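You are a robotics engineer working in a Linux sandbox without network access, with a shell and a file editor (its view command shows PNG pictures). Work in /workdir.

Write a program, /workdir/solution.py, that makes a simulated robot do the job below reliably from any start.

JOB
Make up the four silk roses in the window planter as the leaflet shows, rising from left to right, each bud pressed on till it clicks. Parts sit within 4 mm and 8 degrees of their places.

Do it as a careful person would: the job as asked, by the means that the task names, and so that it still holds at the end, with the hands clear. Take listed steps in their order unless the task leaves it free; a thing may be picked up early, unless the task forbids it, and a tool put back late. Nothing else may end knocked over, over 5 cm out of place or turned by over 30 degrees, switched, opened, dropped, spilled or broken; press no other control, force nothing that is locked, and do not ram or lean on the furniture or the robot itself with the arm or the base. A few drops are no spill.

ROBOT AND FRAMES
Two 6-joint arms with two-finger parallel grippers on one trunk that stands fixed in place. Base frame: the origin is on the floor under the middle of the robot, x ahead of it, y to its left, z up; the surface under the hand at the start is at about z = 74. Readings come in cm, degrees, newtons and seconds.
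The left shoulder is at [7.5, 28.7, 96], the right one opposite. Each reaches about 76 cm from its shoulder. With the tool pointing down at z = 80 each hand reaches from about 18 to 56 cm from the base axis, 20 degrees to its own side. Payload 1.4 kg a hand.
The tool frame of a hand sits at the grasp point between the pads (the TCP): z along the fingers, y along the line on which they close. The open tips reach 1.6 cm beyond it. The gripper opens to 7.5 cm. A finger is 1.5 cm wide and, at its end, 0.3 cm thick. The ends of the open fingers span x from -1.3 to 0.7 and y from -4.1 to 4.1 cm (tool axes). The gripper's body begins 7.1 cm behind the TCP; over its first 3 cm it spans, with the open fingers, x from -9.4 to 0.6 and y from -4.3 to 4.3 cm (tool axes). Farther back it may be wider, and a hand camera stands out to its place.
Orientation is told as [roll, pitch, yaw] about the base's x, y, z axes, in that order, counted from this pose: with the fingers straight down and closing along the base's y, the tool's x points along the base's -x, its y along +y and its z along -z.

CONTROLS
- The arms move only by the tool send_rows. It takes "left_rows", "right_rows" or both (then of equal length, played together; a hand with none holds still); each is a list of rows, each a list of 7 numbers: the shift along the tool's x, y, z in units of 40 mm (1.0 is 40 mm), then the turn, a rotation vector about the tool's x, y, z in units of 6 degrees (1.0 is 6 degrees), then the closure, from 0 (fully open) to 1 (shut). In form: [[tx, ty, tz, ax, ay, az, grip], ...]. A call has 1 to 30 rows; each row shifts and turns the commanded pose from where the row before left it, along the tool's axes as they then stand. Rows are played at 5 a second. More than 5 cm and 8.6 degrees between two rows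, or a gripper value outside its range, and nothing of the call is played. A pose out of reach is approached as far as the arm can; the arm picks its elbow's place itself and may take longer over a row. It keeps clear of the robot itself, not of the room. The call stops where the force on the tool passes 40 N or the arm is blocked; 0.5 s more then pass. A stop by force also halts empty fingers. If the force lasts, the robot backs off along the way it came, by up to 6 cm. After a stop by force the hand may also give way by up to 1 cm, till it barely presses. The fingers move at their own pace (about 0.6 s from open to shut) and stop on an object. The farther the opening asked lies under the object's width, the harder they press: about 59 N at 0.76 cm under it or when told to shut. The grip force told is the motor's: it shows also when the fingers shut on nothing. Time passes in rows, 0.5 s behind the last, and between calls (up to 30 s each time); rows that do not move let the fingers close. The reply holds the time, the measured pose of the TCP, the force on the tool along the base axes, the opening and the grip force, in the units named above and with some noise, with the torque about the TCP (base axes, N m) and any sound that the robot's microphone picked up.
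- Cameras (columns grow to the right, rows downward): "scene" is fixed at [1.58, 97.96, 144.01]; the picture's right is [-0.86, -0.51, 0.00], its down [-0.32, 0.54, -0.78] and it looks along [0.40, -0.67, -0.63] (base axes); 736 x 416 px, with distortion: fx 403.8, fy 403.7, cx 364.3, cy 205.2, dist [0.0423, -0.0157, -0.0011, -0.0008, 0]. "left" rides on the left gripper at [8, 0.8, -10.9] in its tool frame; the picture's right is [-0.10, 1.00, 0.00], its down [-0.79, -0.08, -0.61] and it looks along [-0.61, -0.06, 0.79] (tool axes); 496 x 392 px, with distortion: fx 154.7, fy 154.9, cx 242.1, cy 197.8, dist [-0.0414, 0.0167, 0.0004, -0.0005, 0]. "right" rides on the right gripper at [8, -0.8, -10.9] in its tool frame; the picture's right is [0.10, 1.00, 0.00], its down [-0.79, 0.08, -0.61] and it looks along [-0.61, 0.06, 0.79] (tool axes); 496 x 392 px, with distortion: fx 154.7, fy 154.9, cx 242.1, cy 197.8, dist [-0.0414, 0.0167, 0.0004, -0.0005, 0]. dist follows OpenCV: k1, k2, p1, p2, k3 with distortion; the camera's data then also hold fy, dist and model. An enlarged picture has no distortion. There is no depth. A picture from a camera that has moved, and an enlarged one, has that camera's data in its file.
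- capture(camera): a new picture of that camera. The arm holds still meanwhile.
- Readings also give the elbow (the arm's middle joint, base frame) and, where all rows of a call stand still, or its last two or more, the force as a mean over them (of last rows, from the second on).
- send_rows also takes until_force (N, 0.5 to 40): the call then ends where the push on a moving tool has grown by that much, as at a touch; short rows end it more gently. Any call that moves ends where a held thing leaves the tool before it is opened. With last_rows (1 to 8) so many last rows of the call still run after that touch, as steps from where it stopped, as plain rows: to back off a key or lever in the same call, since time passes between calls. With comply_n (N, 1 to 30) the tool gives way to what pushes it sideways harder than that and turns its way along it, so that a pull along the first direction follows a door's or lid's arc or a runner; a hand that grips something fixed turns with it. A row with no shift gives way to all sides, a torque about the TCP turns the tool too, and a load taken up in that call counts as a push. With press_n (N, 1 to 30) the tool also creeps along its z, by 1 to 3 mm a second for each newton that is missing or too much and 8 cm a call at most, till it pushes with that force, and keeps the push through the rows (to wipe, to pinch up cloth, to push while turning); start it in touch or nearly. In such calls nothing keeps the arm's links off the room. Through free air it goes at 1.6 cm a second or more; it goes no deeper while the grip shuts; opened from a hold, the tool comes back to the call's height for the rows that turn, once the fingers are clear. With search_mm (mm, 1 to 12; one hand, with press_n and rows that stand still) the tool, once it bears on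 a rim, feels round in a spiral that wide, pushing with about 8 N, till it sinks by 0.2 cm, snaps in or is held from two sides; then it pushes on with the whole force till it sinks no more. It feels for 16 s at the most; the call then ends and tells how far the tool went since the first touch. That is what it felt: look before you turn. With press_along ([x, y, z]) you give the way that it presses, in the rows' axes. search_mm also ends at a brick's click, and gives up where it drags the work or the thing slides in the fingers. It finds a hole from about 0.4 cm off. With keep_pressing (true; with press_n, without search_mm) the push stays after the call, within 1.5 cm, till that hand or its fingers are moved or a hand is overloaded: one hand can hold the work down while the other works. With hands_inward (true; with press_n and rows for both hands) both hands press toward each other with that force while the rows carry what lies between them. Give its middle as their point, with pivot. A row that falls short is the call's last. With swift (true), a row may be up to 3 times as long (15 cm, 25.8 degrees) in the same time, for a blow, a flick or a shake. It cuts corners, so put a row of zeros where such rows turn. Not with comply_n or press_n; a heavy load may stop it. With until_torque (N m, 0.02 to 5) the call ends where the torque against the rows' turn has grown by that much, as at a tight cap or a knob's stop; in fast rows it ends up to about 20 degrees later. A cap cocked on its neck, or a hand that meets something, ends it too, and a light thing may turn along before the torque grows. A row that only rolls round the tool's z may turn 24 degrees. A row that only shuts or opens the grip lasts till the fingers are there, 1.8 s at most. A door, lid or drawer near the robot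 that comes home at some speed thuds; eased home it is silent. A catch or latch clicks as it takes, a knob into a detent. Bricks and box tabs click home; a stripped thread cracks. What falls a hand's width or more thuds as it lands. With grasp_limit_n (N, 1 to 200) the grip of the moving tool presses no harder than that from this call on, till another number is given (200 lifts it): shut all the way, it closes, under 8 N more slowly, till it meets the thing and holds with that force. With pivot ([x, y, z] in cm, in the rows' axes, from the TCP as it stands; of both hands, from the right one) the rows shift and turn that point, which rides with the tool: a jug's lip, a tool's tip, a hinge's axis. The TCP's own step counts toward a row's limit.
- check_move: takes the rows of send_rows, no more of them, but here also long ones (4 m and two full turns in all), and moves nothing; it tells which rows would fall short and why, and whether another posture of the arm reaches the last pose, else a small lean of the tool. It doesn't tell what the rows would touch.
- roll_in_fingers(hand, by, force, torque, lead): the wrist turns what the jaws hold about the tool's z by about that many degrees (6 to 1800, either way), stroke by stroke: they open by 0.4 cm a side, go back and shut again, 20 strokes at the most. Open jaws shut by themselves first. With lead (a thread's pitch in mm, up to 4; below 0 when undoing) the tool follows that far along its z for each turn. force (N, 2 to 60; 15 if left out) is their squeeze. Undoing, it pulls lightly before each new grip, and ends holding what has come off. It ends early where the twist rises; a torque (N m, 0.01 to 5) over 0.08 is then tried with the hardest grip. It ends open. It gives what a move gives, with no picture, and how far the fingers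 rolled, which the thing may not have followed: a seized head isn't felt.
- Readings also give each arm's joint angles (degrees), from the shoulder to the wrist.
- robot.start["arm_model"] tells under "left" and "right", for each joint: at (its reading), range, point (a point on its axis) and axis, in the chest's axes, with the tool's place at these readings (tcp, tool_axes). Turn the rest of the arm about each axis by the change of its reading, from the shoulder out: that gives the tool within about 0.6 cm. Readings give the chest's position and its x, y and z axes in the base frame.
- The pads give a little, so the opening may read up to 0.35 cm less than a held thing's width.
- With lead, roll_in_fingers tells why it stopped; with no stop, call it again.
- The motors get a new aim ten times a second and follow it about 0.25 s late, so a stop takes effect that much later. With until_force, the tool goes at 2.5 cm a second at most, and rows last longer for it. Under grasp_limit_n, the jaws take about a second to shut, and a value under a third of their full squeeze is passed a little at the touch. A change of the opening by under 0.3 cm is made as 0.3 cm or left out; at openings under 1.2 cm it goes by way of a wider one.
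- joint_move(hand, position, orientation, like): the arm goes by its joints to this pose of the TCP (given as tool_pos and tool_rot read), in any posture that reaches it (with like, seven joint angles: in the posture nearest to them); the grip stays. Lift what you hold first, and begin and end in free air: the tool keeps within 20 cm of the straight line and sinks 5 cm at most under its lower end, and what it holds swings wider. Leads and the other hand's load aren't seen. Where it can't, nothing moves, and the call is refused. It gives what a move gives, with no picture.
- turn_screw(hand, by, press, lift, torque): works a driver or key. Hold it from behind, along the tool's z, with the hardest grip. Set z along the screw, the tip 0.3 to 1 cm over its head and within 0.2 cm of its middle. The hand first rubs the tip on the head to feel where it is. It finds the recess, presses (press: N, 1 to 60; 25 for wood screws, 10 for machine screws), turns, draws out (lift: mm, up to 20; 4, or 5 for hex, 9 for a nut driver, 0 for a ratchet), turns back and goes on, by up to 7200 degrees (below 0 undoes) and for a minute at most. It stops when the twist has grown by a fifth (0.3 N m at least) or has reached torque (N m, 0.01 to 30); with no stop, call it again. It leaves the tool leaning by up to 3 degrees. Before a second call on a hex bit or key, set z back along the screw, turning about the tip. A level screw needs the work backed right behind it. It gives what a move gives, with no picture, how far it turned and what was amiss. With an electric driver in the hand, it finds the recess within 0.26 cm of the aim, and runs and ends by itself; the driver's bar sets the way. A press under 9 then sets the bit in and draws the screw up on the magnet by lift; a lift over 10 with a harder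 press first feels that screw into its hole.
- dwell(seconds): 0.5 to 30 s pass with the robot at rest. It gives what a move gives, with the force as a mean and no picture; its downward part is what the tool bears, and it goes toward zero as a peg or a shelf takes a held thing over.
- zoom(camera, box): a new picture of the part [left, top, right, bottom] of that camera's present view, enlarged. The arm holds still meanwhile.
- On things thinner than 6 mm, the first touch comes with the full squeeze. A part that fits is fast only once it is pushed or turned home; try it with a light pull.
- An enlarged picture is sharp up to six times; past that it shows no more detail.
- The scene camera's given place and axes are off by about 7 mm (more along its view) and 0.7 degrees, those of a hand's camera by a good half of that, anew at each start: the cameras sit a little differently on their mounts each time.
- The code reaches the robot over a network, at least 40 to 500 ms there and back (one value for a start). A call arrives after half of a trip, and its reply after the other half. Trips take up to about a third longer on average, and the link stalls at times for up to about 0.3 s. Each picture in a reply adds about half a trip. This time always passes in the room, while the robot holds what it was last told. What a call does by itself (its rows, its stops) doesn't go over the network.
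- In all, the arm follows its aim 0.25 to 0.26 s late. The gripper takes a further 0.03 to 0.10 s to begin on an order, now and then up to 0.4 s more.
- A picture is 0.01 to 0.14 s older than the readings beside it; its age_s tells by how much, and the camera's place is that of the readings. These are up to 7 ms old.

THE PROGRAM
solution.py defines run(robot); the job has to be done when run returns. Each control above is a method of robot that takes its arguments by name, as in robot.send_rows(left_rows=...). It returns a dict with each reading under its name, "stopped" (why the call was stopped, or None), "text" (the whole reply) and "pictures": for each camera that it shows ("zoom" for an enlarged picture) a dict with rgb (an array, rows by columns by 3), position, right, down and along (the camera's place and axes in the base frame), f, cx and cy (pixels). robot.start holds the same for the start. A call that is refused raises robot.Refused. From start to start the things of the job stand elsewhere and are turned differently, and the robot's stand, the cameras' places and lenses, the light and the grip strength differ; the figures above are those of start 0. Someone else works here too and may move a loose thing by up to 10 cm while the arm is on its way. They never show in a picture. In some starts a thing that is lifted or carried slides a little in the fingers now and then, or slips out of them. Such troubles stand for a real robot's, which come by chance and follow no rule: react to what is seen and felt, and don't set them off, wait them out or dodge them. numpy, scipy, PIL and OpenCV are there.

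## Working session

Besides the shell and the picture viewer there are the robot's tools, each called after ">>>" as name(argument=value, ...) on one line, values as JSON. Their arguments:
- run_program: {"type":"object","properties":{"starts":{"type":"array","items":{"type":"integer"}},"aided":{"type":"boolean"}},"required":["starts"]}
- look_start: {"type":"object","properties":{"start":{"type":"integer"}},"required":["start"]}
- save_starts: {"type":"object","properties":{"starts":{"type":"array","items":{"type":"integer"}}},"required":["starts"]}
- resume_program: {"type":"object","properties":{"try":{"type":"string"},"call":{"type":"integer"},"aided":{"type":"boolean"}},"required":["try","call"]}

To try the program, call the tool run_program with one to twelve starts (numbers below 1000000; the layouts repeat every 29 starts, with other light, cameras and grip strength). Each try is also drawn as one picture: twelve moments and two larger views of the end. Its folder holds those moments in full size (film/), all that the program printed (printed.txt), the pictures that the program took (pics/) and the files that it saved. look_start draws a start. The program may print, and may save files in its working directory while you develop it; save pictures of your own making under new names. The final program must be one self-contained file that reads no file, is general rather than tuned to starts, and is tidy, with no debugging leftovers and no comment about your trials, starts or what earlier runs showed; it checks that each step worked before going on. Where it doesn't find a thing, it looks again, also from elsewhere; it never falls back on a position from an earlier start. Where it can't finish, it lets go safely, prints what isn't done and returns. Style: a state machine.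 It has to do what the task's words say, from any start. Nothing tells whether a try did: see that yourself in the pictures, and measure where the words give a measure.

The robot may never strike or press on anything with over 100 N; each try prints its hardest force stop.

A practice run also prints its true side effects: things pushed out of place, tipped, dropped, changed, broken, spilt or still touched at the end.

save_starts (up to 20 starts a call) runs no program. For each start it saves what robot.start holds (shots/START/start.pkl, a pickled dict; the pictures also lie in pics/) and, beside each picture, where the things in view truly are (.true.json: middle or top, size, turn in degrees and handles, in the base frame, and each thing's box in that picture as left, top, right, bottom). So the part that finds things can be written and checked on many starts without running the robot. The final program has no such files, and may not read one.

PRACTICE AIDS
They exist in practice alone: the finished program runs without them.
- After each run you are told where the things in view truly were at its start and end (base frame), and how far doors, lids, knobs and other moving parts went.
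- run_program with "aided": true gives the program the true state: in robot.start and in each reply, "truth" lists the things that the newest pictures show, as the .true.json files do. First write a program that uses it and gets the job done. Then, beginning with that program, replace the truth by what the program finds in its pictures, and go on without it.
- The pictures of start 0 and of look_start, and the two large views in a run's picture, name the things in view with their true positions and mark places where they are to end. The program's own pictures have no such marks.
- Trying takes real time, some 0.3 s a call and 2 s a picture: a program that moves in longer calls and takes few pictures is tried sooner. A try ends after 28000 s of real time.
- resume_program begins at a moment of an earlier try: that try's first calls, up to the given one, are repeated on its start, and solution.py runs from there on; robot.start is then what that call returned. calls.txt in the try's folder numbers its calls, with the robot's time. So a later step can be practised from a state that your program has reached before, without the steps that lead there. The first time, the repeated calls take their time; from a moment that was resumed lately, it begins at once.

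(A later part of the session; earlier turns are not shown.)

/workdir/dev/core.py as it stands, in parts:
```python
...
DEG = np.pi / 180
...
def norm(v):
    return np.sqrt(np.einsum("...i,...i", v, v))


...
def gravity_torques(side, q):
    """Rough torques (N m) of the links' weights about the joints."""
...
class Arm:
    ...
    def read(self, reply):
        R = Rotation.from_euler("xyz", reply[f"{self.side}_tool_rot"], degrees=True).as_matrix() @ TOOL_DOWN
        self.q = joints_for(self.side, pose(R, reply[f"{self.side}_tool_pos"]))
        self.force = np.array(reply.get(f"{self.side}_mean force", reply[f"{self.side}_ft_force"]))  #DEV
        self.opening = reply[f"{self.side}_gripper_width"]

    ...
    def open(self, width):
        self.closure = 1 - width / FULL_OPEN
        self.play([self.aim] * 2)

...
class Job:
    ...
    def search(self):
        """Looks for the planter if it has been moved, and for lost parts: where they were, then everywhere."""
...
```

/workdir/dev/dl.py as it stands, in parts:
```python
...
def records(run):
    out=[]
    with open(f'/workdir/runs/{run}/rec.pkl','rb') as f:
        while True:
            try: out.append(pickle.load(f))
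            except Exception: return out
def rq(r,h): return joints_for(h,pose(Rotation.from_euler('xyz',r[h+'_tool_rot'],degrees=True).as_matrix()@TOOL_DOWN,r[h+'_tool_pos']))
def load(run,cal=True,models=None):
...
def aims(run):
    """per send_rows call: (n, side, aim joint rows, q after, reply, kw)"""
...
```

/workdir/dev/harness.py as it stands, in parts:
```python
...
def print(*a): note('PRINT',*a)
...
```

>>> run_program(starts=[12,13,14,15,16,17,18,19,20,21,22,23])

```text
start 12: the program ran to its end; ended at 761 s after 397 calls; force stops 0; side effects: none; picture: runs/013_start12/film.png
truly, at the start (base frame, cm): window planter middle [43.4, 31.2, 76.5], turned -90.0 degrees; short rose stem middle [41.6, 59.5, 81.4], turned -99.0 degrees; leaf sprig middle [26.0, 62.2, 76.0], turned 134.0 degrees; rose calyx middle [24.0, 45.7, 74.8], turned 135.0 degrees; yellow petal ring middle [41.2, -16.9, 75.2], turned -104.0 degrees; middle rose stem middle [43.0, 68.3, 82.4], turned -99.0 degrees; leaf sprig middle [30.3, 78.8, 76.0], turned -179.0 degrees; rose calyx middle [25.6, 25.3, 74.8], turned -96.0 degrees; pink petal ring middle [25.8, -20.4, 75.2], turned 171.0 degrees; tall rose stem middle [40.8, 55.0, 83.4], turned -99.0 degrees; leaf sprig middle [24.3, 52.3, 76.0], turned 90.0 degrees; rose calyx middle [43.3, 3.2, 74.8], turned -73.0 degrees; red petal ring middle [50.3, 5.0, 75.2], turned 11.0 degrees; tallest rose stem middle [42.3, 63.9, 84.4], turned -99.0 degrees; leaf sprig middle [50.6, 38.9, 76.0], turned -2.0 degrees; rose calyx middle [53.0, 21.7, 74.8], turned 38.0 degrees
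truly, at the end (base frame, cm): window planter middle [43.4, 31.2, 76.5], turned -90.0 degrees; short rose stem middle [41.6, 59.5, 81.4], turned -99.0 degrees; leaf sprig middle [26.0, 62.2, 76.0], turned 134.0 degrees; rose calyx middle [24.0, 45.7, 74.8], turned 135.0 degrees; yellow petal ring middle [41.2, -16.9, 75.2], turned -104.0 degrees; middle rose stem middle [43.0, 68.3, 82.4], turned -99.0 degrees; leaf sprig middle [30.3, 78.8, 76.0], turned -179.0 degrees; rose calyx middle [25.6, 25.3, 74.8], turned -96.0 degrees; pink petal ring middle [25.8, -20.4, 75.2], turned 171.0 degrees; tall rose stem middle [40.8, 55.0, 83.4], turned -99.0 degrees; leaf sprig middle [24.3, 52.3, 76.0], turned 90.0 degrees; rose calyx middle [45.3, 2.0, 74.8], turned -76.0 degrees; red petal ring middle [50.3, 5.0, 75.2], turned 11.0 degrees; tallest rose stem middle [42.3, 63.9, 84.4], turned -99.0 degrees; leaf sprig middle [50.6, 38.9, 76.0], turned -2.0 degrees; rose calyx middle [55.7, 21.2, 74.8], turned 37.0 degrees

start 13: the program ran to its end; ended at 932 s after 553 calls; force stops 0; side effects: none; picture: runs/013_start13/film.png
truly, at the start (base frame, cm): window planter middle [51.0, 23.1, 76.5], turned -88.0 degrees; short rose stem middle [44.9, 48.0, 81.4], turned -92.0 degrees; leaf sprig middle [34.5, 27.6, 76.0], turned -148.0 degrees; rose calyx middle [20.2, 16.4, 74.8], turned -26.0 degrees; yellow petal ring middle [48.6, -1.8, 75.2], turned -34.0 degrees; middle rose stem middle [45.3, 57.0, 82.4], turned -92.0 degrees; leaf sprig middle [23.6, 45.0, 76.0], turned 26.0 degrees; rose calyx middle [39.2, 11.7, 74.8], turned 104.0 degrees; pink petal ring middle [42.5, -16.2, 75.2], turned 117.0 degrees; tall rose stem middle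 [44.8, 43.5, 83.4], turned -92.0 degrees; leaf sprig middle [33.5, 53.4, 77.2], turned -80.0 degrees; rose calyx middle [28.7, 12.3, 76.0], turned 48.0 degrees; red petal ring middle [53.6, -21.8, 75.2], turned -151.0 degrees; tallest rose stem middle [45.1, 52.5, 84.4], turned -92.0 degrees; leaf sprig middle [50.1, 65.0, 76.0], turned 128.0 degrees; rose calyx middle [22.1, 5.6, 74.8], turned -60.0 degrees
truly, at the end (base frame, cm): window planter middle [51.0, 23.1, 76.5], turned -88.0 degrees; short rose stem middle [44.9, 48.0, 81.4], turned -92.0 degrees; leaf sprig middle [34.5, 27.6, 76.0], turned -148.0 degrees; rose calyx middle [20.5, 17.2, 74.8], turned -8.0 degrees; yellow petal ring middle [48.6, -1.8, 75.2], turned -34.0 degrees; middle rose stem middle [45.3, 57.0, 82.4], turned -92.0 degrees; leaf sprig middle [23.6, 45.0, 76.0], turned 26.0 degrees; rose calyx middle [40.3, 7.3, 75.0], turned 39.0 degrees; pink petal ring middle [42.5, -16.2, 75.2], turned 117.0 degrees; tall rose stem middle [44.8, 43.5, 83.4], turned -92.0 degrees; leaf sprig middle [33.5, 53.4, 77.2], turned -80.0 degrees; rose calyx middle [29.2, 12.3, 76.0], turned 72.0 degrees; red petal ring middle [53.6, -21.8, 75.2], turned -151.0 degrees; tallest rose stem middle [45.1, 52.5, 84.4], turned -92.0 degrees; leaf sprig middle [50.1, 65.0, 76.0], turned 128.0 degrees; rose calyx middle [22.1, 5.6, 74.8], turned -60.0 degrees

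start 14: the program ran to its end; ended at 638 s after 388 calls; force stops 0; side effects: none; picture: runs/013_start14/film.png
truly, at the start (base frame, cm): window planter middle [42.8, 30.3, 76.5], turned -117.0 degrees; short rose stem middle [52.7, 60.5, 81.4], turned -65.0 degrees; leaf sprig middle [37.0, 69.1, 77.2], turned -42.0 degrees; rose calyx middle [24.3, 55.8, 74.8], turned 5.0 degrees; yellow petal ring middle [48.1, -0.7, 75.2], turned -59.0 degrees; middle rose stem middle [48.9, 68.7, 82.4], turned -65.0 degrees; leaf sprig middle [23.4, 62.4, 76.0], turned -70.0 degrees; rose calyx middle [22.4, 32.6, 74.8], turned -135.0 degrees; pink petal ring middle [48.8, 8.8, 75.2], turned -56.0 degrees; tall rose stem middle [54.7, 56.5, 83.4], turned -65.0 degrees; leaf sprig middle [23.7, 72.2, 76.0], turned 162.0 degrees; rose calyx middle [19.2, 10.6, 74.8], turned -54.0 degrees; red petal ring middle [21.0, -1.0, 75.2], turned 149.0 degrees; tallest rose stem middle [50.8, 64.6, 84.4], turned -65.0 degrees; leaf sprig middle [19.3, 47.1, 76.0], turned 10.0 degrees; rose calyx middle [24.1, 24.9, 76.0], turned -146.0 degrees
truly, at the end (base frame, cm): window planter middle [42.8, 30.3, 76.5], turned -117.0 degrees; short rose stem middle [52.7, 60.5, 81.4], turned -65.0 degrees; leaf sprig middle [37.0, 69.1, 77.2], turned -42.0 degrees; rose calyx middle [23.1, 54.5, 74.8], turned -6.0 degrees; yellow petal ring middle [48.1, -0.7, 75.2], turned -59.0 degrees; middle rose stem middle [48.9, 68.7, 82.4], turned -65.0 degrees; leaf sprig middle [23.4, 62.4, 76.0], turned -70.0 degrees; rose calyx middle [22.4, 32.6, 74.8], turned -135.0 degrees; pink petal ring middle [48.8, 8.8, 75.2], turned -56.0 degrees; tall rose stem middle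 [54.7, 56.5, 83.4], turned -65.0 degrees; leaf sprig middle [23.7, 72.2, 76.0], turned 162.0 degrees; rose calyx middle [19.2, 10.6, 74.8], turned -54.0 degrees; red petal ring middle [21.0, -1.0, 75.2], turned 149.0 degrees; tallest rose stem middle [50.8, 64.6, 84.4], turned -65.0 degrees; leaf sprig middle [19.3, 47.1, 76.0], turned 10.0 degrees; rose calyx middle [24.1, 24.9, 76.0], turned -146.0 degrees

start 15: the program ran to its end; ended at 762 s after 390 calls; force stops 0; side effects: none; picture: runs/013_start15/film.png
truly, at the start (base frame, cm): window planter middle [46.8, 19.5, 76.5], turned -95.0 degrees; short rose stem middle [53.6, 46.4, 81.4], turned -74.0 degrees; leaf sprig middle [50.8, 64.5, 76.0], turned 121.0 degrees; rose calyx middle [35.2, 35.9, 74.8], turned -2.0 degrees; yellow petal ring middle [57.8, 15.7, 75.2], turned 76.0 degrees; middle rose stem middle [51.0, 55.0, 82.4], turned -74.0 degrees; leaf sprig middle [38.3, 67.2, 75.0], turned 122.0 degrees; rose calyx middle [37.4, 25.0, 74.8], turned -123.0 degrees; pink petal ring middle [50.5, -31.4, 75.2], turned -142.0 degrees; tall rose stem middle [54.8, 42.1, 83.4], turned -74.0 degrees; leaf sprig middle [29.9, 51.8, 76.0], turned 149.0 degrees; rose calyx middle [27.0, 29.0, 74.8], turned 80.0 degrees; red petal ring middle [49.3, -18.0, 75.2], turned 159.0 degrees; tallest rose stem middle [52.3, 50.7, 84.4], turned -74.0 degrees; leaf sprig middle [31.6, 61.9, 76.0], turned -7.0 degrees; rose calyx middle [25.7, 34.9, 74.8], turned -28.0 degrees
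truly, at the end (base frame, cm): window planter middle [46.8, 19.5, 76.5], turned -95.0 degrees; short rose stem middle [53.6, 46.4, 81.4], turned -74.0 degrees; leaf sprig middle [50.8, 64.5, 76.0], turned 121.0 degrees; rose calyx middle [36.4, 35.8, 74.8], turned -2.0 degrees; yellow petal ring middle [57.8, 15.7, 75.2], turned 76.0 degrees; middle rose stem middle [51.0, 55.0, 82.4], turned -74.0 degrees; leaf sprig middle [38.3, 67.2, 75.0], turned 122.0 degrees; rose calyx middle [41.2, 24.2, 74.8], turned -122.0 degrees; pink petal ring middle [50.5, -31.4, 75.2], turned -142.0 degrees; tall rose stem middle [54.8, 42.1, 83.4], turned -74.0 degrees; leaf sprig middle [29.9, 51.8, 76.0], turned 149.0 degrees; rose calyx middle [27.0, 29.0, 74.8], turned 80.0 degrees; red petal ring middle [49.3, -18.0, 75.2], turned 159.0 degrees; tallest rose stem middle [52.3, 50.7, 84.4], turned -74.0 degrees; leaf sprig middle [31.6, 61.9, 76.0], turned -7.0 degrees; rose calyx middle [25.7, 34.9, 74.8], turned -28.0 degrees

start 16: the program ran to its end; ended at 680 s after 400 calls; force stops 0; side effects: none; picture: runs/013_start16/film.png
truly, at the start (base frame, cm): window planter middle [41.1, 20.2, 76.5], turned -92.0 degrees; short rose stem middle [52.5, 44.7, 81.4], turned -89.0 degrees; leaf sprig middle [36.8, 69.1, 76.0], turned 131.0 degrees; rose calyx middle [25.8, 52.9, 74.8], turned 170.0 degrees; yellow petal ring middle [51.8, -7.6, 75.2], turned 70.0 degrees; middle rose stem middle [52.3, 53.7, 82.4], turned -89.0 degrees; leaf sprig middle [54.0, 66.7, 76.0], turned 2.0 degrees; rose calyx middle [57.4, 26.3, 74.8], turned -86.0 degrees; pink petal ring middle [54.8, 3.3, 75.2], turned -161.0 degrees; tall rose stem middle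 [52.6, 40.2, 83.4], turned -89.0 degrees; leaf sprig middle [60.4, 51.9, 76.0], turned 170.0 degrees; rose calyx middle [25.8, 24.2, 74.8], turned 12.0 degrees; red petal ring middle [23.9, -0.8, 75.2], turned 91.0 degrees; tallest rose stem middle [52.4, 49.2, 84.4], turned -89.0 degrees; leaf sprig middle [35.8, 51.0, 77.2], turned -82.0 degrees; rose calyx middle [59.5, 14.5, 74.8], turned 144.0 degrees
truly, at the end (base frame, cm): window planter middle [41.1, 20.2, 76.5], turned -92.0 degrees; short rose stem middle [52.5, 44.7, 81.4], turned -89.0 degrees; leaf sprig middle [36.8, 69.1, 76.0], turned 131.0 degrees; rose calyx middle [25.0, 53.3, 74.8], turned 176.0 degrees; yellow petal ring middle [51.8, -7.6, 75.2], turned 70.0 degrees; middle rose stem middle [52.3, 53.7, 82.4], turned -89.0 degrees; leaf sprig middle [54.0, 66.7, 76.0], turned 2.0 degrees; pink petal ring middle [54.8, 3.3, 75.2], turned -161.0 degrees; tall rose stem middle [52.6, 40.2, 83.4], turned -89.0 degrees; leaf sprig middle [60.4, 51.9, 76.0], turned 170.0 degrees; rose calyx middle [26.3, 24.5, 74.8], turned 14.0 degrees; red petal ring middle [23.9, -0.8, 75.2], turned 91.0 degrees; tallest rose stem middle [52.4, 49.2, 84.4], turned -89.0 degrees; leaf sprig middle [35.8, 51.0, 77.2], turned -82.0 degrees; rose calyx middle [59.5, 14.4, 74.8], turned 142.0 degrees; purple petal ring middle [55.6, -23.0, 75.2], turned -106.0 degrees

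start 17: the program ran to its end; ended at 823 s after 495 calls; force stops 0; side effects: none; picture: runs/013_start17/film.png
truly, at the start (base frame, cm): window planter middle [38.9, 22.3, 76.5], turned -92.0 degrees; short rose stem middle [50.4, 44.6, 81.4], turned -83.0 degrees; leaf sprig middle [34.9, 67.2, 76.0], turned -172.0 degrees; rose calyx middle [22.2, 30.1, 74.8], turned -1.0 degrees; yellow petal ring middle [27.3, -30.2, 75.2], turned 85.0 degrees; middle rose stem middle [49.3, 53.5, 82.4], turned -83.0 degrees; leaf sprig middle [23.2, 62.8, 76.0], turned -74.0 degrees; rose calyx middle [22.3, 36.6, 74.8], turned -168.0 degrees; pink petal ring middle [44.8, -1.1, 75.2], turned -42.0 degrees; tall rose stem middle [50.9, 40.1, 83.4], turned -83.0 degrees; leaf sprig middle [40.1, 57.9, 76.0], turned -178.0 degrees; rose calyx middle [51.2, 10.4, 74.8], turned -100.0 degrees; red petal ring middle [57.9, -27.8, 75.2], turned -30.0 degrees; tallest rose stem middle [49.8, 49.0, 84.4], turned -83.0 degrees; leaf sprig middle [22.0, 43.1, 76.0], turned -82.0 degrees; rose calyx middle [50.3, 21.2, 74.8], turned -116.0 degrees
truly, at the end (base frame, cm): window planter middle [38.9, 22.3, 76.5], turned -92.0 degrees; short rose stem middle [50.4, 44.6, 81.4], turned -83.0 degrees; leaf sprig middle [34.9, 67.2, 76.0], turned -172.0 degrees; rose calyx middle [22.2, 30.1, 74.8], turned -1.0 degrees; yellow petal ring middle [27.3, -30.2, 75.2], turned 85.0 degrees; middle rose stem middle [49.3, 53.5, 82.4], turned -83.0 degrees; leaf sprig middle [23.2, 62.8, 76.0], turned -74.0 degrees; rose calyx middle [22.3, 36.6, 74.8], turned -168.0 degrees; pink petal ring middle [44.8, -1.1, 75.2], turned -42.0 degrees; tall rose stem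 middle [50.9, 40.1, 83.4], turned -83.0 degrees; leaf sprig middle [40.1, 57.9, 76.0], turned -178.0 degrees; rose calyx middle [51.1, 10.3, 74.8], turned -100.0 degrees; red petal ring middle [57.9, -27.8, 75.2], turned -30.0 degrees; tallest rose stem middle [49.8, 49.0, 84.4], turned -83.0 degrees; leaf sprig middle [22.0, 43.1, 76.0], turned -82.0 degrees; rose calyx middle [55.3, 21.1, 75.0], turned -107.0 degrees

start 18: the program ran to its end; ended at 769 s after 413 calls; force stops 0; side effects: none; picture: runs/013_start18/film.png
truly, at the start (base frame, cm): window planter middle [48.1, 18.2, 76.5], turned -93.0 degrees; short rose stem middle [47.3, 45.7, 81.4], turned -84.0 degrees; leaf sprig middle [22.9, 57.0, 76.0], turned -69.0 degrees; rose calyx middle [39.3, 55.9, 74.8], turned 96.0 degrees; yellow petal ring middle [53.4, -12.2, 75.2], turned 7.0 degrees; middle rose stem middle [46.3, 54.7, 82.4], turned -84.0 degrees; leaf sprig middle [38.4, 38.5, 76.0], turned 159.0 degrees; rose calyx middle [21.7, 48.5, 74.8], turned 42.0 degrees; pink petal ring middle [29.9, -39.0, 75.2], turned 72.0 degrees; tall rose stem middle [47.8, 41.3, 83.4], turned -84.0 degrees; leaf sprig middle [36.6, 15.3, 76.0], turned -74.0 degrees; rose calyx middle [18.7, 21.1, 74.8], turned -155.0 degrees; red petal ring middle [45.0, -20.3, 75.2], turned 25.0 degrees; tallest rose stem middle [46.8, 50.2, 84.4], turned -84.0 degrees; leaf sprig middle [29.2, 36.5, 77.2], turned -118.0 degrees; rose calyx middle [35.3, -27.4, 74.8], turned -23.0 degrees
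truly, at the end (base frame, cm): window planter middle [48.1, 18.2, 76.5], turned -93.0 degrees; short rose stem middle [47.3, 45.7, 81.4], turned -84.0 degrees; leaf sprig middle [22.9, 57.0, 76.0], turned -69.0 degrees; rose calyx middle [42.1, 57.5, 74.9], turned 99.0 degrees; yellow petal ring middle [55.9, -20.5, 75.2], turned 16.0 degrees; middle rose stem middle [46.3, 54.7, 82.4], turned -84.0 degrees; leaf sprig middle [38.4, 38.5, 76.0], turned 159.0 degrees; rose calyx middle [21.7, 48.2, 74.8], turned 40.0 degrees; pink petal ring middle [29.9, -39.0, 75.2], turned 72.0 degrees; tall rose stem middle [47.8, 41.3, 83.4], turned -84.0 degrees; leaf sprig middle [36.6, 15.3, 76.0], turned -74.0 degrees; rose calyx middle [18.7, 21.1, 74.8], turned -155.0 degrees; red petal ring middle [45.0, -20.3, 75.2], turned 25.0 degrees; tallest rose stem middle [46.8, 50.2, 84.4], turned -84.0 degrees; leaf sprig middle [29.2, 36.5, 77.2], turned -118.0 degrees; rose calyx middle [35.4, -27.3, 74.8], turned -27.0 degrees

start 19: the program ran to its end; ended at 754 s after 402 calls; force stops 0; side effects: none; picture: runs/013_start19/film.png
truly, at the start (base frame, cm): window planter middle [45.9, 19.1, 76.5], turned -90.0 degrees; short rose stem middle [51.8, 45.2, 81.4], turned -95.0 degrees; leaf sprig middle [42.6, 46.8, 75.2], turned 141.0 degrees; rose calyx middle [59.5, 39.2, 74.8], turned -25.0 degrees; yellow petal ring middle [45.3, -26.6, 75.2], turned -6.0 degrees; middle rose stem middle [52.5, 54.2, 82.4], turned -95.0 degrees; leaf sprig middle [29.3, 38.1, 76.0], turned -46.0 degrees; rose calyx middle [53.8, 33.7, 74.8], turned -25.0 degrees; pink petal ring middle [36.2, -32.2, 75.2], turned -43.0 degrees; tall rose stem middle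 [51.4, 40.7, 83.4], turned -95.0 degrees; leaf sprig middle [38.3, 57.7, 77.2], turned -91.0 degrees; rose calyx middle [23.9, 25.4, 74.8], turned -163.0 degrees; red petal ring middle [51.4, -2.6, 75.2], turned 1.0 degrees; tallest rose stem middle [52.1, 49.7, 84.4], turned -95.0 degrees; leaf sprig middle [27.8, 51.0, 76.0], turned -4.0 degrees; rose calyx middle [55.1, 15.3, 74.8], turned 59.0 degrees
truly, at the end (base frame, cm): window planter middle [45.9, 19.1, 76.5], turned -90.0 degrees; short rose stem middle [51.8, 45.2, 81.4], turned -95.0 degrees; leaf sprig middle [42.6, 46.8, 75.2], turned 141.0 degrees; rose calyx middle [61.4, 39.8, 74.8], turned -20.0 degrees; yellow petal ring middle [45.3, -26.6, 75.2], turned -6.0 degrees; middle rose stem middle [52.5, 54.2, 82.4], turned -95.0 degrees; leaf sprig middle [29.3, 38.1, 76.0], turned -46.0 degrees; rose calyx middle [54.0, 33.5, 74.8], turned -25.0 degrees; pink petal ring middle [36.2, -32.2, 75.2], turned -43.0 degrees; tall rose stem middle [51.4, 40.7, 83.4], turned -95.0 degrees; leaf sprig middle [38.3, 57.7, 77.2], turned -91.0 degrees; rose calyx middle [23.9, 25.4, 74.8], turned -163.0 degrees; red petal ring middle [51.4, -2.6, 75.2], turned 1.0 degrees; tallest rose stem middle [52.1, 49.7, 84.4], turned -95.0 degrees; leaf sprig middle [27.8, 51.0, 76.0], turned -4.0 degrees; rose calyx middle [56.9, 15.1, 74.8], turned 56.0 degrees

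start 20: the program ran to its end; ended at 740 s after 388 calls; force stops 0; side effects: none; picture: runs/013_start20/film.png
truly, at the start (base frame, cm): window planter middle [40.2, 28.5, 76.5], turned -90.0 degrees; short rose stem middle [43.7, 58.1, 81.4], turned -90.0 degrees; leaf sprig middle [45.1, 76.9, 76.0], turned 47.0 degrees; rose calyx middle [22.0, 47.2, 74.8], turned -49.0 degrees; yellow petal ring middle [55.4, 10.6, 75.2], turned -51.0 degrees; middle rose stem middle [43.6, 67.1, 82.4], turned -90.0 degrees; leaf sprig middle [52.9, 49.2, 76.0], turned 17.0 degrees; rose calyx middle [19.9, 40.0, 74.8], turned -141.0 degrees; pink petal ring middle [47.1, 2.0, 75.2], turned -82.0 degrees; tall rose stem middle [43.7, 53.6, 83.4], turned -90.0 degrees; leaf sprig middle [26.5, 71.5, 76.0], turned 16.0 degrees; rose calyx middle [32.2, 24.6, 74.8], turned 94.0 degrees; red petal ring middle [21.4, -16.1, 75.2], turned 95.0 degrees; tallest rose stem middle [43.7, 62.6, 84.4], turned -90.0 degrees; leaf sprig middle [38.7, 54.5, 75.2], turned -23.0 degrees; rose calyx middle [28.5, 39.0, 76.0], turned -93.0 degrees
truly, at the end (base frame, cm): window planter middle [40.2, 28.5, 76.5], turned -90.0 degrees; short rose stem middle [43.7, 58.1, 81.4], turned -90.0 degrees; leaf sprig middle [45.1, 76.9, 76.0], turned 47.0 degrees; rose calyx middle [20.9, 44.8, 74.8], turned -49.0 degrees; yellow petal ring middle [55.4, 10.6, 75.2], turned -51.0 degrees; middle rose stem middle [43.6, 67.1, 82.4], turned -90.0 degrees; leaf sprig middle [52.9, 49.2, 76.0], turned 17.0 degrees; rose calyx middle [19.6, 38.8, 74.8], turned -146.0 degrees; pink petal ring middle [47.1, 2.0, 75.2], turned -82.0 degrees; tall rose stem middle [43.7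, 53.6, 83.4], turned -90.0 degrees; leaf sprig middle [26.5, 71.5, 76.0], turned 16.0 degrees; rose calyx middle [31.4, 24.4, 74.8], turned 90.0 degrees; red petal ring middle [21.4, -16.1, 75.2], turned 95.0 degrees; tallest rose stem middle [43.7, 62.6, 84.4], turned -90.0 degrees; leaf sprig middle [38.7, 54.5, 75.2], turned -23.0 degrees; rose calyx middle [28.5, 39.0, 76.0], turned -93.0 degrees

start 21: the program ran to its end; ended at 731 s after 400 calls; force stops 0; side effects: none; picture: runs/013_start21/film.png
truly, at the start (base frame, cm): window planter middle [47.5, 6.4, 76.5], turned -92.0 degrees; short rose stem middle [57.0, 31.8, 81.4], turned -79.0 degrees; leaf sprig middle [30.5, 50.3, 76.0], turned 132.0 degrees; rose calyx middle [24.0, 8.3, 74.8], turned -112.0 degrees; yellow petal ring middle [58.0, 7.6, 75.2], turned 143.0 degrees; middle rose stem middle [55.4, 40.7, 82.4], turned -79.0 degrees; leaf sprig middle [45.4, 45.7, 75.0], turned 14.0 degrees; rose calyx middle [40.9, -14.9, 74.8], turned 13.0 degrees; pink petal ring middle [26.2, -28.4, 75.2], turned -155.0 degrees; tall rose stem middle [57.9, 27.4, 83.4], turned -79.0 degrees; leaf sprig middle [27.2, 32.4, 76.0], turned 53.0 degrees; rose calyx middle [58.8, 15.2, 74.8], turned 82.0 degrees; red petal ring middle [55.6, -23.5, 75.2], turned -4.0 degrees; tallest rose stem middle [56.2, 36.2, 84.4], turned -79.0 degrees; leaf sprig middle [52.1, 56.1, 76.0], turned -66.0 degrees; rose calyx middle [37.1, 14.5, 74.8], turned -100.0 degrees
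truly, at the end (base frame, cm): window planter middle [47.5, 6.4, 76.5], turned -92.0 degrees; short rose stem middle [57.0, 31.8, 81.4], turned -79.0 degrees; leaf sprig middle [30.5, 50.3, 76.0], turned 132.0 degrees; rose calyx middle [27.2, 11.6, 75.0], turned -163.0 degrees; yellow petal ring middle [58.0, 7.6, 75.2], turned 143.0 degrees; middle rose stem middle [55.4, 40.7, 82.4], turned -79.0 degrees; leaf sprig middle [45.4, 45.7, 75.0], turned 14.0 degrees; rose calyx middle [40.9, -14.9, 74.8], turned 13.0 degrees; pink petal ring middle [26.2, -28.4, 75.2], turned -155.0 degrees; tall rose stem middle [57.9, 27.4, 83.4], turned -79.0 degrees; leaf sprig middle [27.2, 32.4, 76.0], turned 53.0 degrees; rose calyx middle [58.8, 15.2, 74.8], turned 82.0 degrees; red petal ring middle [55.6, -23.5, 75.2], turned -4.0 degrees; tallest rose stem middle [56.2, 36.2, 84.4], turned -79.0 degrees; leaf sprig middle [52.1, 56.1, 76.0], turned -66.0 degrees; rose calyx middle [37.4, 14.2, 74.8], turned -98.0 degrees

start 22: the program ran to its end; ended at 630 s after 395 calls; force stops 0; side effects: none; picture: runs/013_start22/film.png
truly, at the start (base frame, cm): window planter middle [50.3, 13.9, 76.5], turned -88.0 degrees; short rose stem middle [53.7, 40.4, 81.4], turned -118.0 degrees; leaf sprig middle [38.6, 61.9, 76.0], turned -57.0 degrees; rose calyx middle [59.1, 3.1, 74.8], turned 126.0 degrees; yellow petal ring middle [65.8, -21.6, 75.2], turned 157.0 degrees; middle rose stem middle [57.9, 48.3, 82.4], turned -118.0 degrees; leaf sprig middle [31.0, 48.7, 76.0], turned 147.0 degrees; rose calyx middle [31.6, 20.3, 76.0], turned 126.0 degrees; pink petal ring middle [55.4, -25.5, 75.2], turned -64.0 degrees; tall rose stem middle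 [51.6, 36.4, 83.4], turned -118.0 degrees; leaf sprig middle [49.9, 63.3, 76.0], turned 2.0 degrees; rose calyx middle [58.1, 21.2, 74.8], turned -177.0 degrees; red petal ring middle [53.7, -13.8, 75.2], turned -179.0 degrees; tallest rose stem middle [55.8, 44.3, 84.4], turned -118.0 degrees; leaf sprig middle [31.5, 36.0, 76.0], turned 91.0 degrees; rose calyx middle [58.8, 14.3, 74.8], turned 0.0 degrees
truly, at the end (base frame, cm): window planter middle [50.3, 13.9, 76.5], turned -88.0 degrees; short rose stem middle [53.7, 40.4, 81.4], turned -118.0 degrees; leaf sprig middle [38.6, 61.9, 76.0], turned -57.0 degrees; rose calyx middle [59.1, 3.1, 74.8], turned 126.0 degrees; yellow petal ring middle [65.8, -21.6, 75.2], turned 157.0 degrees; middle rose stem middle [57.9, 48.3, 82.4], turned -118.0 degrees; leaf sprig middle [31.0, 48.7, 76.0], turned 147.0 degrees; rose calyx middle [31.6, 20.3, 76.0], turned 126.0 degrees; pink petal ring middle [55.4, -25.5, 75.2], turned -64.0 degrees; tall rose stem middle [51.6, 36.4, 83.4], turned -118.0 degrees; leaf sprig middle [49.9, 63.3, 76.0], turned 2.0 degrees; rose calyx middle [61.9, 20.1, 74.8], turned -175.0 degrees; red petal ring middle [53.7, -13.8, 75.2], turned -179.0 degrees; tallest rose stem middle [55.8, 44.3, 84.4], turned -118.0 degrees; leaf sprig middle [31.5, 36.0, 76.0], turned 91.0 degrees; rose calyx middle [59.7, 14.0, 74.8], turned 2.0 degrees

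start 23: the program ran to its end; ended at 668 s after 404 calls; force stops 0; side effects: none; picture: runs/013_start23/film.png
truly, at the start (base frame, cm): window planter middle [47.6, 21.1, 76.5], turned -87.0 degrees; short rose stem middle [48.4, 48.7, 81.4], turned -84.0 degrees; leaf sprig middle [33.8, 71.2, 76.0], turned -121.0 degrees; rose calyx middle [57.7, 48.5, 74.8], turned -117.0 degrees; yellow petal ring middle [50.3, -1.8, 75.2], turned -56.0 degrees; middle rose stem middle [47.5, 57.6, 82.4], turned -84.0 degrees; leaf sprig middle [26.9, 49.7, 76.0], turned -115.0 degrees; rose calyx middle [35.1, 38.0, 74.8], turned -110.0 degrees; pink petal ring middle [52.3, -10.5, 75.2], turned 0.0 degrees; tall rose stem middle [48.9, 44.2, 83.4], turned -84.0 degrees; leaf sprig middle [29.0, 65.4, 76.0], turned 94.0 degrees; rose calyx middle [56.3, 7.4, 74.8], turned -1.0 degrees; red petal ring middle [46.2, -23.4, 75.2], turned -126.0 degrees; tallest rose stem middle [47.9, 53.1, 84.4], turned -84.0 degrees; leaf sprig middle [50.2, 70.4, 76.0], turned -74.0 degrees; rose calyx middle [57.5, 29.9, 74.8], turned -141.0 degrees
truly, at the end (base frame, cm): window planter middle [47.6, 21.1, 76.5], turned -87.0 degrees; short rose stem middle [48.4, 48.7, 81.4], turned -84.0 degrees; leaf sprig middle [33.8, 71.2, 76.0], turned -121.0 degrees; rose calyx middle [61.7, 55.3, 74.8], turned -28.0 degrees; yellow petal ring middle [50.3, -1.8, 75.2], turned -56.0 degrees; middle rose stem middle [47.5, 57.6, 82.4], turned -84.0 degrees; leaf sprig middle [26.9, 49.7, 76.0], turned -115.0 degrees; rose calyx middle [35.1, 38.0, 74.8], turned -110.0 degrees; pink petal ring middle [52.3, -10.5, 75.2], turned 0.0 degrees; tall rose stem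 middle [48.9, 44.2, 83.4], turned -84.0 degrees; leaf sprig middle [29.0, 65.4, 76.0], turned 94.0 degrees; rose calyx middle [56.3, 7.1, 74.8], turned -1.0 degrees; red petal ring middle [46.2, -23.4, 75.2], turned -126.0 degrees; tallest rose stem middle [47.9, 53.1, 84.4], turned -84.0 degrees; leaf sprig middle [50.2, 70.4, 76.0], turned -74.0 degrees; rose calyx middle [61.0, 29.3, 74.8], turned -136.0 degrees
```

```bash
cd /workdir; python - <<'E'
import re,collections,numpy as np
st=collections.defaultdict(list)
for s in range(12,24):
    t=open(f'runs/013_start{s}/log.txt').read()
    for b in t.split('TRY ')[1:]:
        h=b.split('\n')[0];g=re.search(r'gripped ([\d.]+)',b);ho=re.search(r'hold \[(.*?)\] at \[(.*?)\]',b)
        if g: st[tuple(h.split()[:2])].append((float(g[1]),np.linalg.norm(np.fromstring(ho[1],sep=' ')) if ho else np.nan))
        if 'PRINT' in b.replace('PRINT Not fitted',''): print(s,h,g and g[1],[l[6:70] for l in b.split('\n') if l.startswith('PRINT') and 'Not fitted' not in l])
    head=t.split('TRY ')[0];print(s,'found',head.count('found'),'closer',head.count('closer'),re.findall('PRINT.*|CRASH|STOP.*',head),end=' | ') if head.count('found')!=16 or 'closer' in head or 'PRINT' in head else 0
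for k,v in sorted(st.items()):
    v=np.array(v);print(k,len(v),'fail',(v[:,0]<2.6).sum(),'open',np.percentile(v[:,0],[10,50,90]),'rot',np.nanpercentile(v[:,1],[50,90,100]).round(1))
E
grep -h "planter there" runs/013*/log.txt | awk '{split($4,a,"/"); if(a[2]>6) print substr($3,2,3)}' | sort | uniq -c | tr '\n' ' '; grep -hE "STOP|SOUND" runs/013*/log.txt | cut -c1-150
```

```text
13 A 20 pt 0 ang -20 0.80 [39.85 10.76 74.97] 3.17 ['set_down: the left arm was stopped: stopped in row 6 (left hand)', 'set_down: the calyx has not stayed as it was set down', 'search: the left arm has no free way']
13 A 7 pt 0 ang -20 4.28 [28.39 12.25 76.03] 1.96 ['pick: the fingers have missed the calyx']
13 D 7 pt 1 ang -50 3.82 [19.91 16.86 74.86] 2.09 ['pick: the fingers have missed the calyx']
13 A 12 pt 0 ang -20 4.98 [28.25 12.44 75.97] None ['pick: the calyx is no longer where it was']
17 D 12 pt 0 ang -20 0.71 [53.69 21.53 74.98] 3.31 ['set_down: the calyx has not stayed as it was set down']
18 D 20 pt 1 ang -30 2.65 [41.46 57.65 74.79] 3.31 ['set_down: the calyx has not stayed as it was set down']
19 D 20 pt 0 ang -30 0.53 [53.84 33.95 75.04] None ['pick: the calyx is no longer where it was']
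20 A 20 pt 0 ang -20 3.02 [20.92 45.34 74.82] None ['pick: the left arm was stopped: out of reach']
21 D 7 pt 0 ang -20 1.72 [25.43 10.98 74.85] 3.34 ['pick: the right arm was stopped: stopped in row 6 (right hand): ']
22 A 7 pt 0 ang -30 1.47 [58.55 14.41 74.92] None ['pick: the calyx is no longer where it was']
22 A 12 pt 0 ang -20 1.28 [58.68 21.29 74.93] None ["pick: the hand doesn't get down to the calyx"]
22 A 20 pt 0 ang -20 2.21 [58.93 21.27 74.84] None ["pick: the hand doesn't get down to the calyx"]
22 D 20 pt 0 ang -20 1.56 [58.84 21.41 74.9 ] None ["pick: the hand doesn't get down to the calyx"]
22 A 12 pt 0 ang -20 2.51 [59.49 21.2  74.83] None ["pick: the hand doesn't get down to the calyx"]
23 D 20 pt 1 ang -30 2.76 [55.8   7.46 74.69] None ['pick: the calyx is no longer where it was']
23 D 7 pt 1 ang -30 2.75 [57.9  48.91 74.8 ] 0.00 ['pick: the fingers have missed the calyx']
23 A 12 pt 0 ang -30 2.08 [57.78 48.79 74.87] None ['pick: the calyx is no longer where it was']
23 D 12 pt 1 ang -30 2.78 [55.88  7.47 74.67] None ['pick: the calyx is no longer where it was']
23 D 20 pt 1 ang -30 2.75 [56.02  7.17 74.7 ] None ['pick: the calyx is no longer where it was']
('A', '12') 32 fail 0 open [3.08 3.13 3.19] rot [1.  1.7 3.3]
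('A', '20') 33 fail 0 open [3.056 3.11  3.158] rot [1.  1.8 5.5]
('A', '7') 35 fail 1 open [3.104 3.15  3.2  ] rot [1.1 1.8 3.3]
('D', '12') 34 fail 0 open [3.31 3.33 3.34] rot [0.8 1.2 1.5]
('D', '20') 30 fail 0 open [3.299 3.31  3.33 ] rot [0.8 1.2 1.3]
('D', '7') 36 fail 2 open [3.315 3.35  3.37 ] rot [1.  1.7 1.9]
      3 0.5      16 0.7      68 0.8      45 0.9 STOP time: 429.2
STOP time: 502.4
STOP time: 568.8
```

```bash
cd /workdir && cat > ctx.py <<'E'
"""ctx.py RUN pattern before after [max] -> filtered log context"""
import sys,re
run,pat,b,a=sys.argv[1],sys.argv[2],int(sys.argv[3]),int(sys.argv[4]);mx=sys.argv[5] if len(sys.argv)>5 else '0'
L=[l for l in open(f'/workdir/runs/{run}/log.txt').read().split('\n') if not l.startswith(('planter there',' measure','left_','right_'))]
hits=[i for i,l in enumerate(L) if re.search(pat,l)]
for k in map(int,mx.split(',')):
    if k<len(hits): i=hits[k];print('---',run);print('\n'.join(re.sub(' +',' ',l)[:150] for l in L[max(i-b,0):i+a+1]))
E
python ctx.py 013_start13 "set_down: the left" 7 22; python ctx.py 013_start20 "out of reach" 7 0; python ctx.py 013_start21 "stopped in row" 6 8;  python ctx.py 013_start22 "get down" 5 0 0,1; python ctx.py 013_start23 "missed" 6 0; python ctx.py 013_start23 "no longer" 3 5; cd dev; python - <<'E'
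from dl import *
for s in (13,20,21):
    for n,(name,kw,r) in enumerate(records(f'013_start{s}')):
        if r.get('stopped') or 'out of reach' in r['text']: print(s,n,r['stopped'],[l for l in r['text'].split('\n') if 'reach' in l],rq(r,'left')/DEG,r['left_gripper_width'],r['right_gripper_width'])
E
```

```text
--- 013_start13
at grasp [-0.12 0.03 -0.14]
gripped 3.17 [ 0.03 -0.05 0.02]
 see <0.95 9.6/9.6 d0.12 #81> [-0.09 -0.14 0.03]
hold [-0.53 0.62 0.82] at [-0.38 -0.11 0.81] 3.17
== CARRY call 260 t 427 cpu 44 done 0
== SET_DOWN call 260 t 427 cpu 44 done 0
STOP time: 429.2
PRINT set_down: the left arm was stopped: stopped in row 6 (left hand): the held thing left the tool; the commanded pose is now the measured one
== RECOVER call 261 t 429 cpu 44 done 0
== CARRY call 265 t 431 cpu 44 done 0
== SET_DOWN call 265 t 431 cpu 44 done 0
poise [-0.11 0.07 -0.08]
down 0.00 -0.04 [-0.8 -0.1 3.3]
down -0.40 0.33 [-0.5 0.9 6.4]
down -0.70 0.63 [-2.1 0.7 6.2]
confirm <0.00 0.0/11.6 d0.50 #85> [0. 0. 0.]
PRINT set_down: the calyx has not stayed as it was set down
== RECOVER call 273 t 444 cpu 45 done 0
== SEARCH call 276 t 445 cpu 45 done 0
closer 1 [39.9 7.25 81. ]
PRINT search: the left arm has no free way
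== RECOVER call 289 t 474 cpu 47 done 0
== SEARCH call 292 t 475 cpu 47 done 0
closer 1 [39.9 7.25 81. ]
found calyx [39.96 7.2 74.98] 52.25 <0.72 4.9/12.0 12.5/13.8 10.3/13.3 10.5/11.9 7.5/12.3 d0.03 #90>
== CHOOSE call 394 t 645 cpu 55 done 0
TRY D 20 pt 1 ang -50 3.88 [19.85 16.59 74.83]
== PICK call 394 t 645 cpu 56 done 0
confirm <0.93 10.8/11.2 d0.16 #92> [-0.64 -0.01 -0.01]
poise [ 0.22 0.04 -0.27]
--- 013_start20
down -0.70 0.61 [-2.2 -2.2 13.9]
confirm <0.93 11.7/12.1 d0.11 #77> [-0.1 -0.07 -0.01]
== CHOOSE call 258 t 494 cpu 41 done 0
TRY A 20 pt 0 ang -20 3.02 [20.92 45.34 74.82]
== PICK call 258 t 494 cpu 42 done 0
confirm <0.92 11.1/11.6 d0.12 #79> [-0.07 -0.01 -0.01]
STOP time: 502.4
PRINT pick: the left arm was stopped: out of reach
--- 013_start21
confirm <0.94 11.5/11.7 d0.12 #97> [ 0. -0.11 -0.01]
poise [0.09 0. 0.05]
confirm <0.93 11.1/11.5 10.6/11.3 d0.10 #98> [-0.03 -0.03 0.08]
at grasp [-0.18 -0.14 -0.11]
gripped 3.34 [-0.06 -0.15 0.03]
STOP time: 568.8
PRINT pick: the right arm was stopped: stopped in row 6 (right hand): the held thing left the tool; the commanded pose is now the measured one
== RECOVER call 318 t 569 cpu 43 done 0
== SEARCH call 323 t 574 cpu 43 done 0
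found calyx [27.16 11.79 75.02] 54.54 <0.67 6.0/10.9 12.1/14.1 9.8/13.4 5.6/11.4 d0.02 #101>
== CHOOSE call 331 t 593 cpu 44 done 0
TRY A 12 pt 0 ang -20 2.25 [37.02 14.8 74.82]
== PICK call 331 t 593 cpu 44 done 0
confirm <0.93 11.4/11.7 d0.12 #103> [ 0.17 -0.06 -0.01]
poise [-0.15 -0.13 -0.28]
--- 013_start22
poise [ 0.13 -0.07 0.14]
poise [-0.13 0.05 -0.37]
poise [-0.1 0.06 -0.28]
confirm <0.90 10.8/11.5 7.5/8.3 d0.10 #32> [-0.03 -0.05 0.02]
at grasp [-0.67 0.08 -0.51]
PRINT pick: the hand doesn't get down to the calyx
--- 013_start22
confirm <0.95 11.5/11.6 d0.12 #42> [-0.04 0.17 -0.01]
poise [-0.13 -0.12 -0.24]
poise [ 0.1 -0.01 0.04]
confirm <0.92 10.9/11.5 8.5/9.2 d0.10 #43> [-0.05 -0.03 0.07]
at grasp [-0.53 0.06 -0.48]
PRINT pick: the hand doesn't get down to the calyx
--- 013_start23
confirm <0.94 11.3/11.5 d0.12 #97> [-0.04 -0.12 -0.04]
poise [-0.06 -0.03 -0.16]
poise [0.09 0.03 0.06]
confirm <0.77 10.0/11.4 7.7/11.3 d0.11 #98> [-0.08 -0. 0.1 ]
at grasp [-0.33 -0.06 -0.27]
gripped 0.00 [-0.04 0.14 0.03]
PRINT pick: the fingers have missed the calyx
--- 013_start23
poise [-0.13 0.02 -0.17]
poise [-0.03 -0.05 -0.17]
confirm <0.92 6.1/6.1 0.0/0.0 d0.14 #50> [-0. -0. 0.]
PRINT pick: the calyx is no longer where it was
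== RECOVER call 179 t 296 cpu 38 done 0
== SEARCH call 184 t 300 cpu 38 done 0
found calyx [55.88 7.47 74.67] 0.00 <0.67 4.6/6.1 6.9/13.8 9.9/13.6 11.0/14.5 d0.03 #53>
== CHOOSE call 192 t 315 cpu 39 done 0
TRY A 7 pt 1 ang -30 2.75 [59.13 29.61 74.71]
13 261 stopped in row 6 (left hand): the held thing left the tool; the commanded pose is now the measured one [] [-27.01  31.73 112.49  17.48  13.7   33.45] 2.12 7.51
20 262 None ["left hand out of reach, approached as far as the arm can: row 5 (row 5: the arm would meet the robot's body; short by 0.4 cm and 0.0 degrees)"] [ 42.4    0.14 149.68  21.72 -17.94 -68.97] 4.94 7.5
21 318 stopped in row 6 (right hand): the held thing left the tool; the commanded pose is now the measured one [] [ 59.87 -20.68 109.86  60.12  -0.47  -0.28] 7.5 0.0
```

```bash
cd /workdir/dev; cat > t_db.py <<'E'
from dl import *
out={}
for s in range(12,24):
    A_=aims(f'013_start{s}');rows=[];dead={}
    for n,h,A,q,r,kw in A_:
        if r['stopped'] or 'out of reach' in r['text']: dead[h]=1
        if h in dead or len(A)<4: continue
        d=np.diff(A,axis=0)/DEG;trem=len(A)>11 and (np.sign(d[-8:,1])[1:]!=np.sign(d[-8:,1])[:-1]).all()
        rows.append((h=='right',trem,*d[-1],*((A[-1]-q)/DEG),*gravity_torques(h,q),*q/DEG,n,r[h+'_tool_pos'][2]))
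    out[s]=np.array(rows)
pickle.dump(out,open('/tmp/db.pkl','wb'))
E
python t_db.py; python - <<'E'
from dl import *
out=pickle.load(open('/tmp/db.pkl','rb'))
for s,R in out.items():
    M=R[(R[:,0]==0)&(R[:,1]==0)&(R[:,-1]>78)];T=R[(R[:,0]==0)&(R[:,1]==1)]
    lag=[];bias=[]
    for j in range(6):
        p,m=M[M[:,2+j]>.15,8+j],M[M[:,2+j]<-.15,8+j];lag.append((np.median(p)-np.median(m))/2);bias.append((np.median(p)+np.median(m))/2)
    print(s,'band',np.array(lag),'bias',np.array(bias)[1:4],'settled mean',T[:,9:12].mean(0),'sd',T[:,8:14].std(0))
R=out[22]
for r in R[(R[:,-2]>128)&(R[:,-2]<146)]: print(int(r[-2]),r[1],r[2:6],r[8:12],r[21:24],r[15:17],r[-1])
E
```

```text
12 band [0.15 0.7  0.46 0.36 0.41 0.34] bias [-0.15 -0.1   0.  ] settled mean [-0.02 -0.36  0.17] sd [0.1  0.12 0.19 0.21 0.1  0.13]
13 band [0.3  0.63 0.39 0.37 0.36 0.17] bias [-0.05 -0.01 -0.16] settled mean [-0.03 -0.12 -0.08] sd [0.09 0.11 0.11 0.16 0.11 0.1 ]
14 band [0.26 0.67 0.14 0.15 0.36 0.4 ] bias [-0.14  0.07 -0.23] settled mean [-0.22  0.16 -0.21] sd [0.15 0.11 0.22 0.33 0.2  0.34]
15 band [0.26 0.53 0.51 0.31 0.33 0.35] bias [-0.   -0.5   0.71] settled mean [-0.18 -0.52  0.79] sd [0.1  0.09 0.18 0.32 0.1  0.1 ]
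16 band [0.18 0.73 0.64 0.38 0.37 0.33] bias [ 0.16 -0.27  0.23] settled mean [ 0.08 -0.57  0.33] sd [0.13 0.15 0.35 0.32 0.14 0.17]
17 band [0.21 0.71 0.46 0.47 0.41 0.24] bias [-0.07  0.05 -0.24] settled mean [-0.07 -0.14 -0.04] sd [0.11 0.12 0.25 0.26 0.13 0.15]
18 band [0.19 0.69 0.3  0.22 0.25 0.32] bias [-0.01 -0.35  0.36] settled mean [-0.16 -0.26  0.43] sd [0.11 0.25 0.16 0.23 0.16 0.18]
19 band [0.19 0.85 0.33 0.38 0.45 0.4 ] bias [-0.21 -0.12  0.12] settled mean [-0.23  0.1   0.11] sd [0.07 0.18 0.34 0.29 0.12 0.12]
20 band [0.18 0.46 0.23 0.33 0.34 0.24] bias [-0.37  0.24 -0.07] settled mean [-0.42  0.41 -0.07] sd [0.09 0.24 0.26 0.22 0.12 0.14]
21 band [0.26 0.71 0.34 0.42 0.27 0.3 ] bias [-0.09 -0.08  0.17] settled mean [-0.6  -0.11  0.37] sd [0.07 0.1  0.07 0.11 0.09 0.12]
22 band [0.24 0.84 0.32 0.32 0.38 0.35] bias [-0.18 -0.12  0.03] settled mean [-0.29  0.11 -0.09] sd [0.08 0.39 0.84 0.59 0.16 0.14]
23 band [0.2  0.75 0.43 0.39 0.33 0.31] bias [-0.14 -0.06  0.12] settled mean [-0.22 -0.06  0.12] sd [0.11 0.34 0.55 0.24 0.12 0.18]
129 0.0 [-0.    0.32  0.18 -0.53] [-0.14  0.48  0.74 -0.44] [62.74 58.55 38.84] [12.98  5.46] 76.42
132 0.0 [ 0.   -0.37 -0.86  1.24] [-0.03 -1.4   0.43 -0.39] [59.21 52.35 48.78] [12.91  5.64] 82.0
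138 1.0 [ 0.12  0.31 -0.23  0.19] [-0.01 -0.03 -0.21 -0.02] [58.3  59.52 42.83] [12.73  5.53] 79.62
139 1.0 [ 0.12  0.31 -0.23  0.19] [ 0.04  0.2  -1.01  0.81] [58.41 60.5  41.83] [12.71  5.5 ] 79.1
141 0.0 [ 0.    0.34  0.1  -0.43] [ 0.06  0.87  0.17 -0.31] [61.72 61.39 37.67] [12.84  5.39] 76.02
143 0.0 [ 0.   -0.49 -0.77  1.23] [ 0.01 -1.16 -0.43  0.13] [57.72 57.   46.77] [12.72  5.57] 81.13
145 1.0 [ 0.12  0.31 -0.23  0.19] [ 0.01  0.02 -0.34  0.02] [59.68 61.43 39.74] [12.75  5.45] 77.67
```

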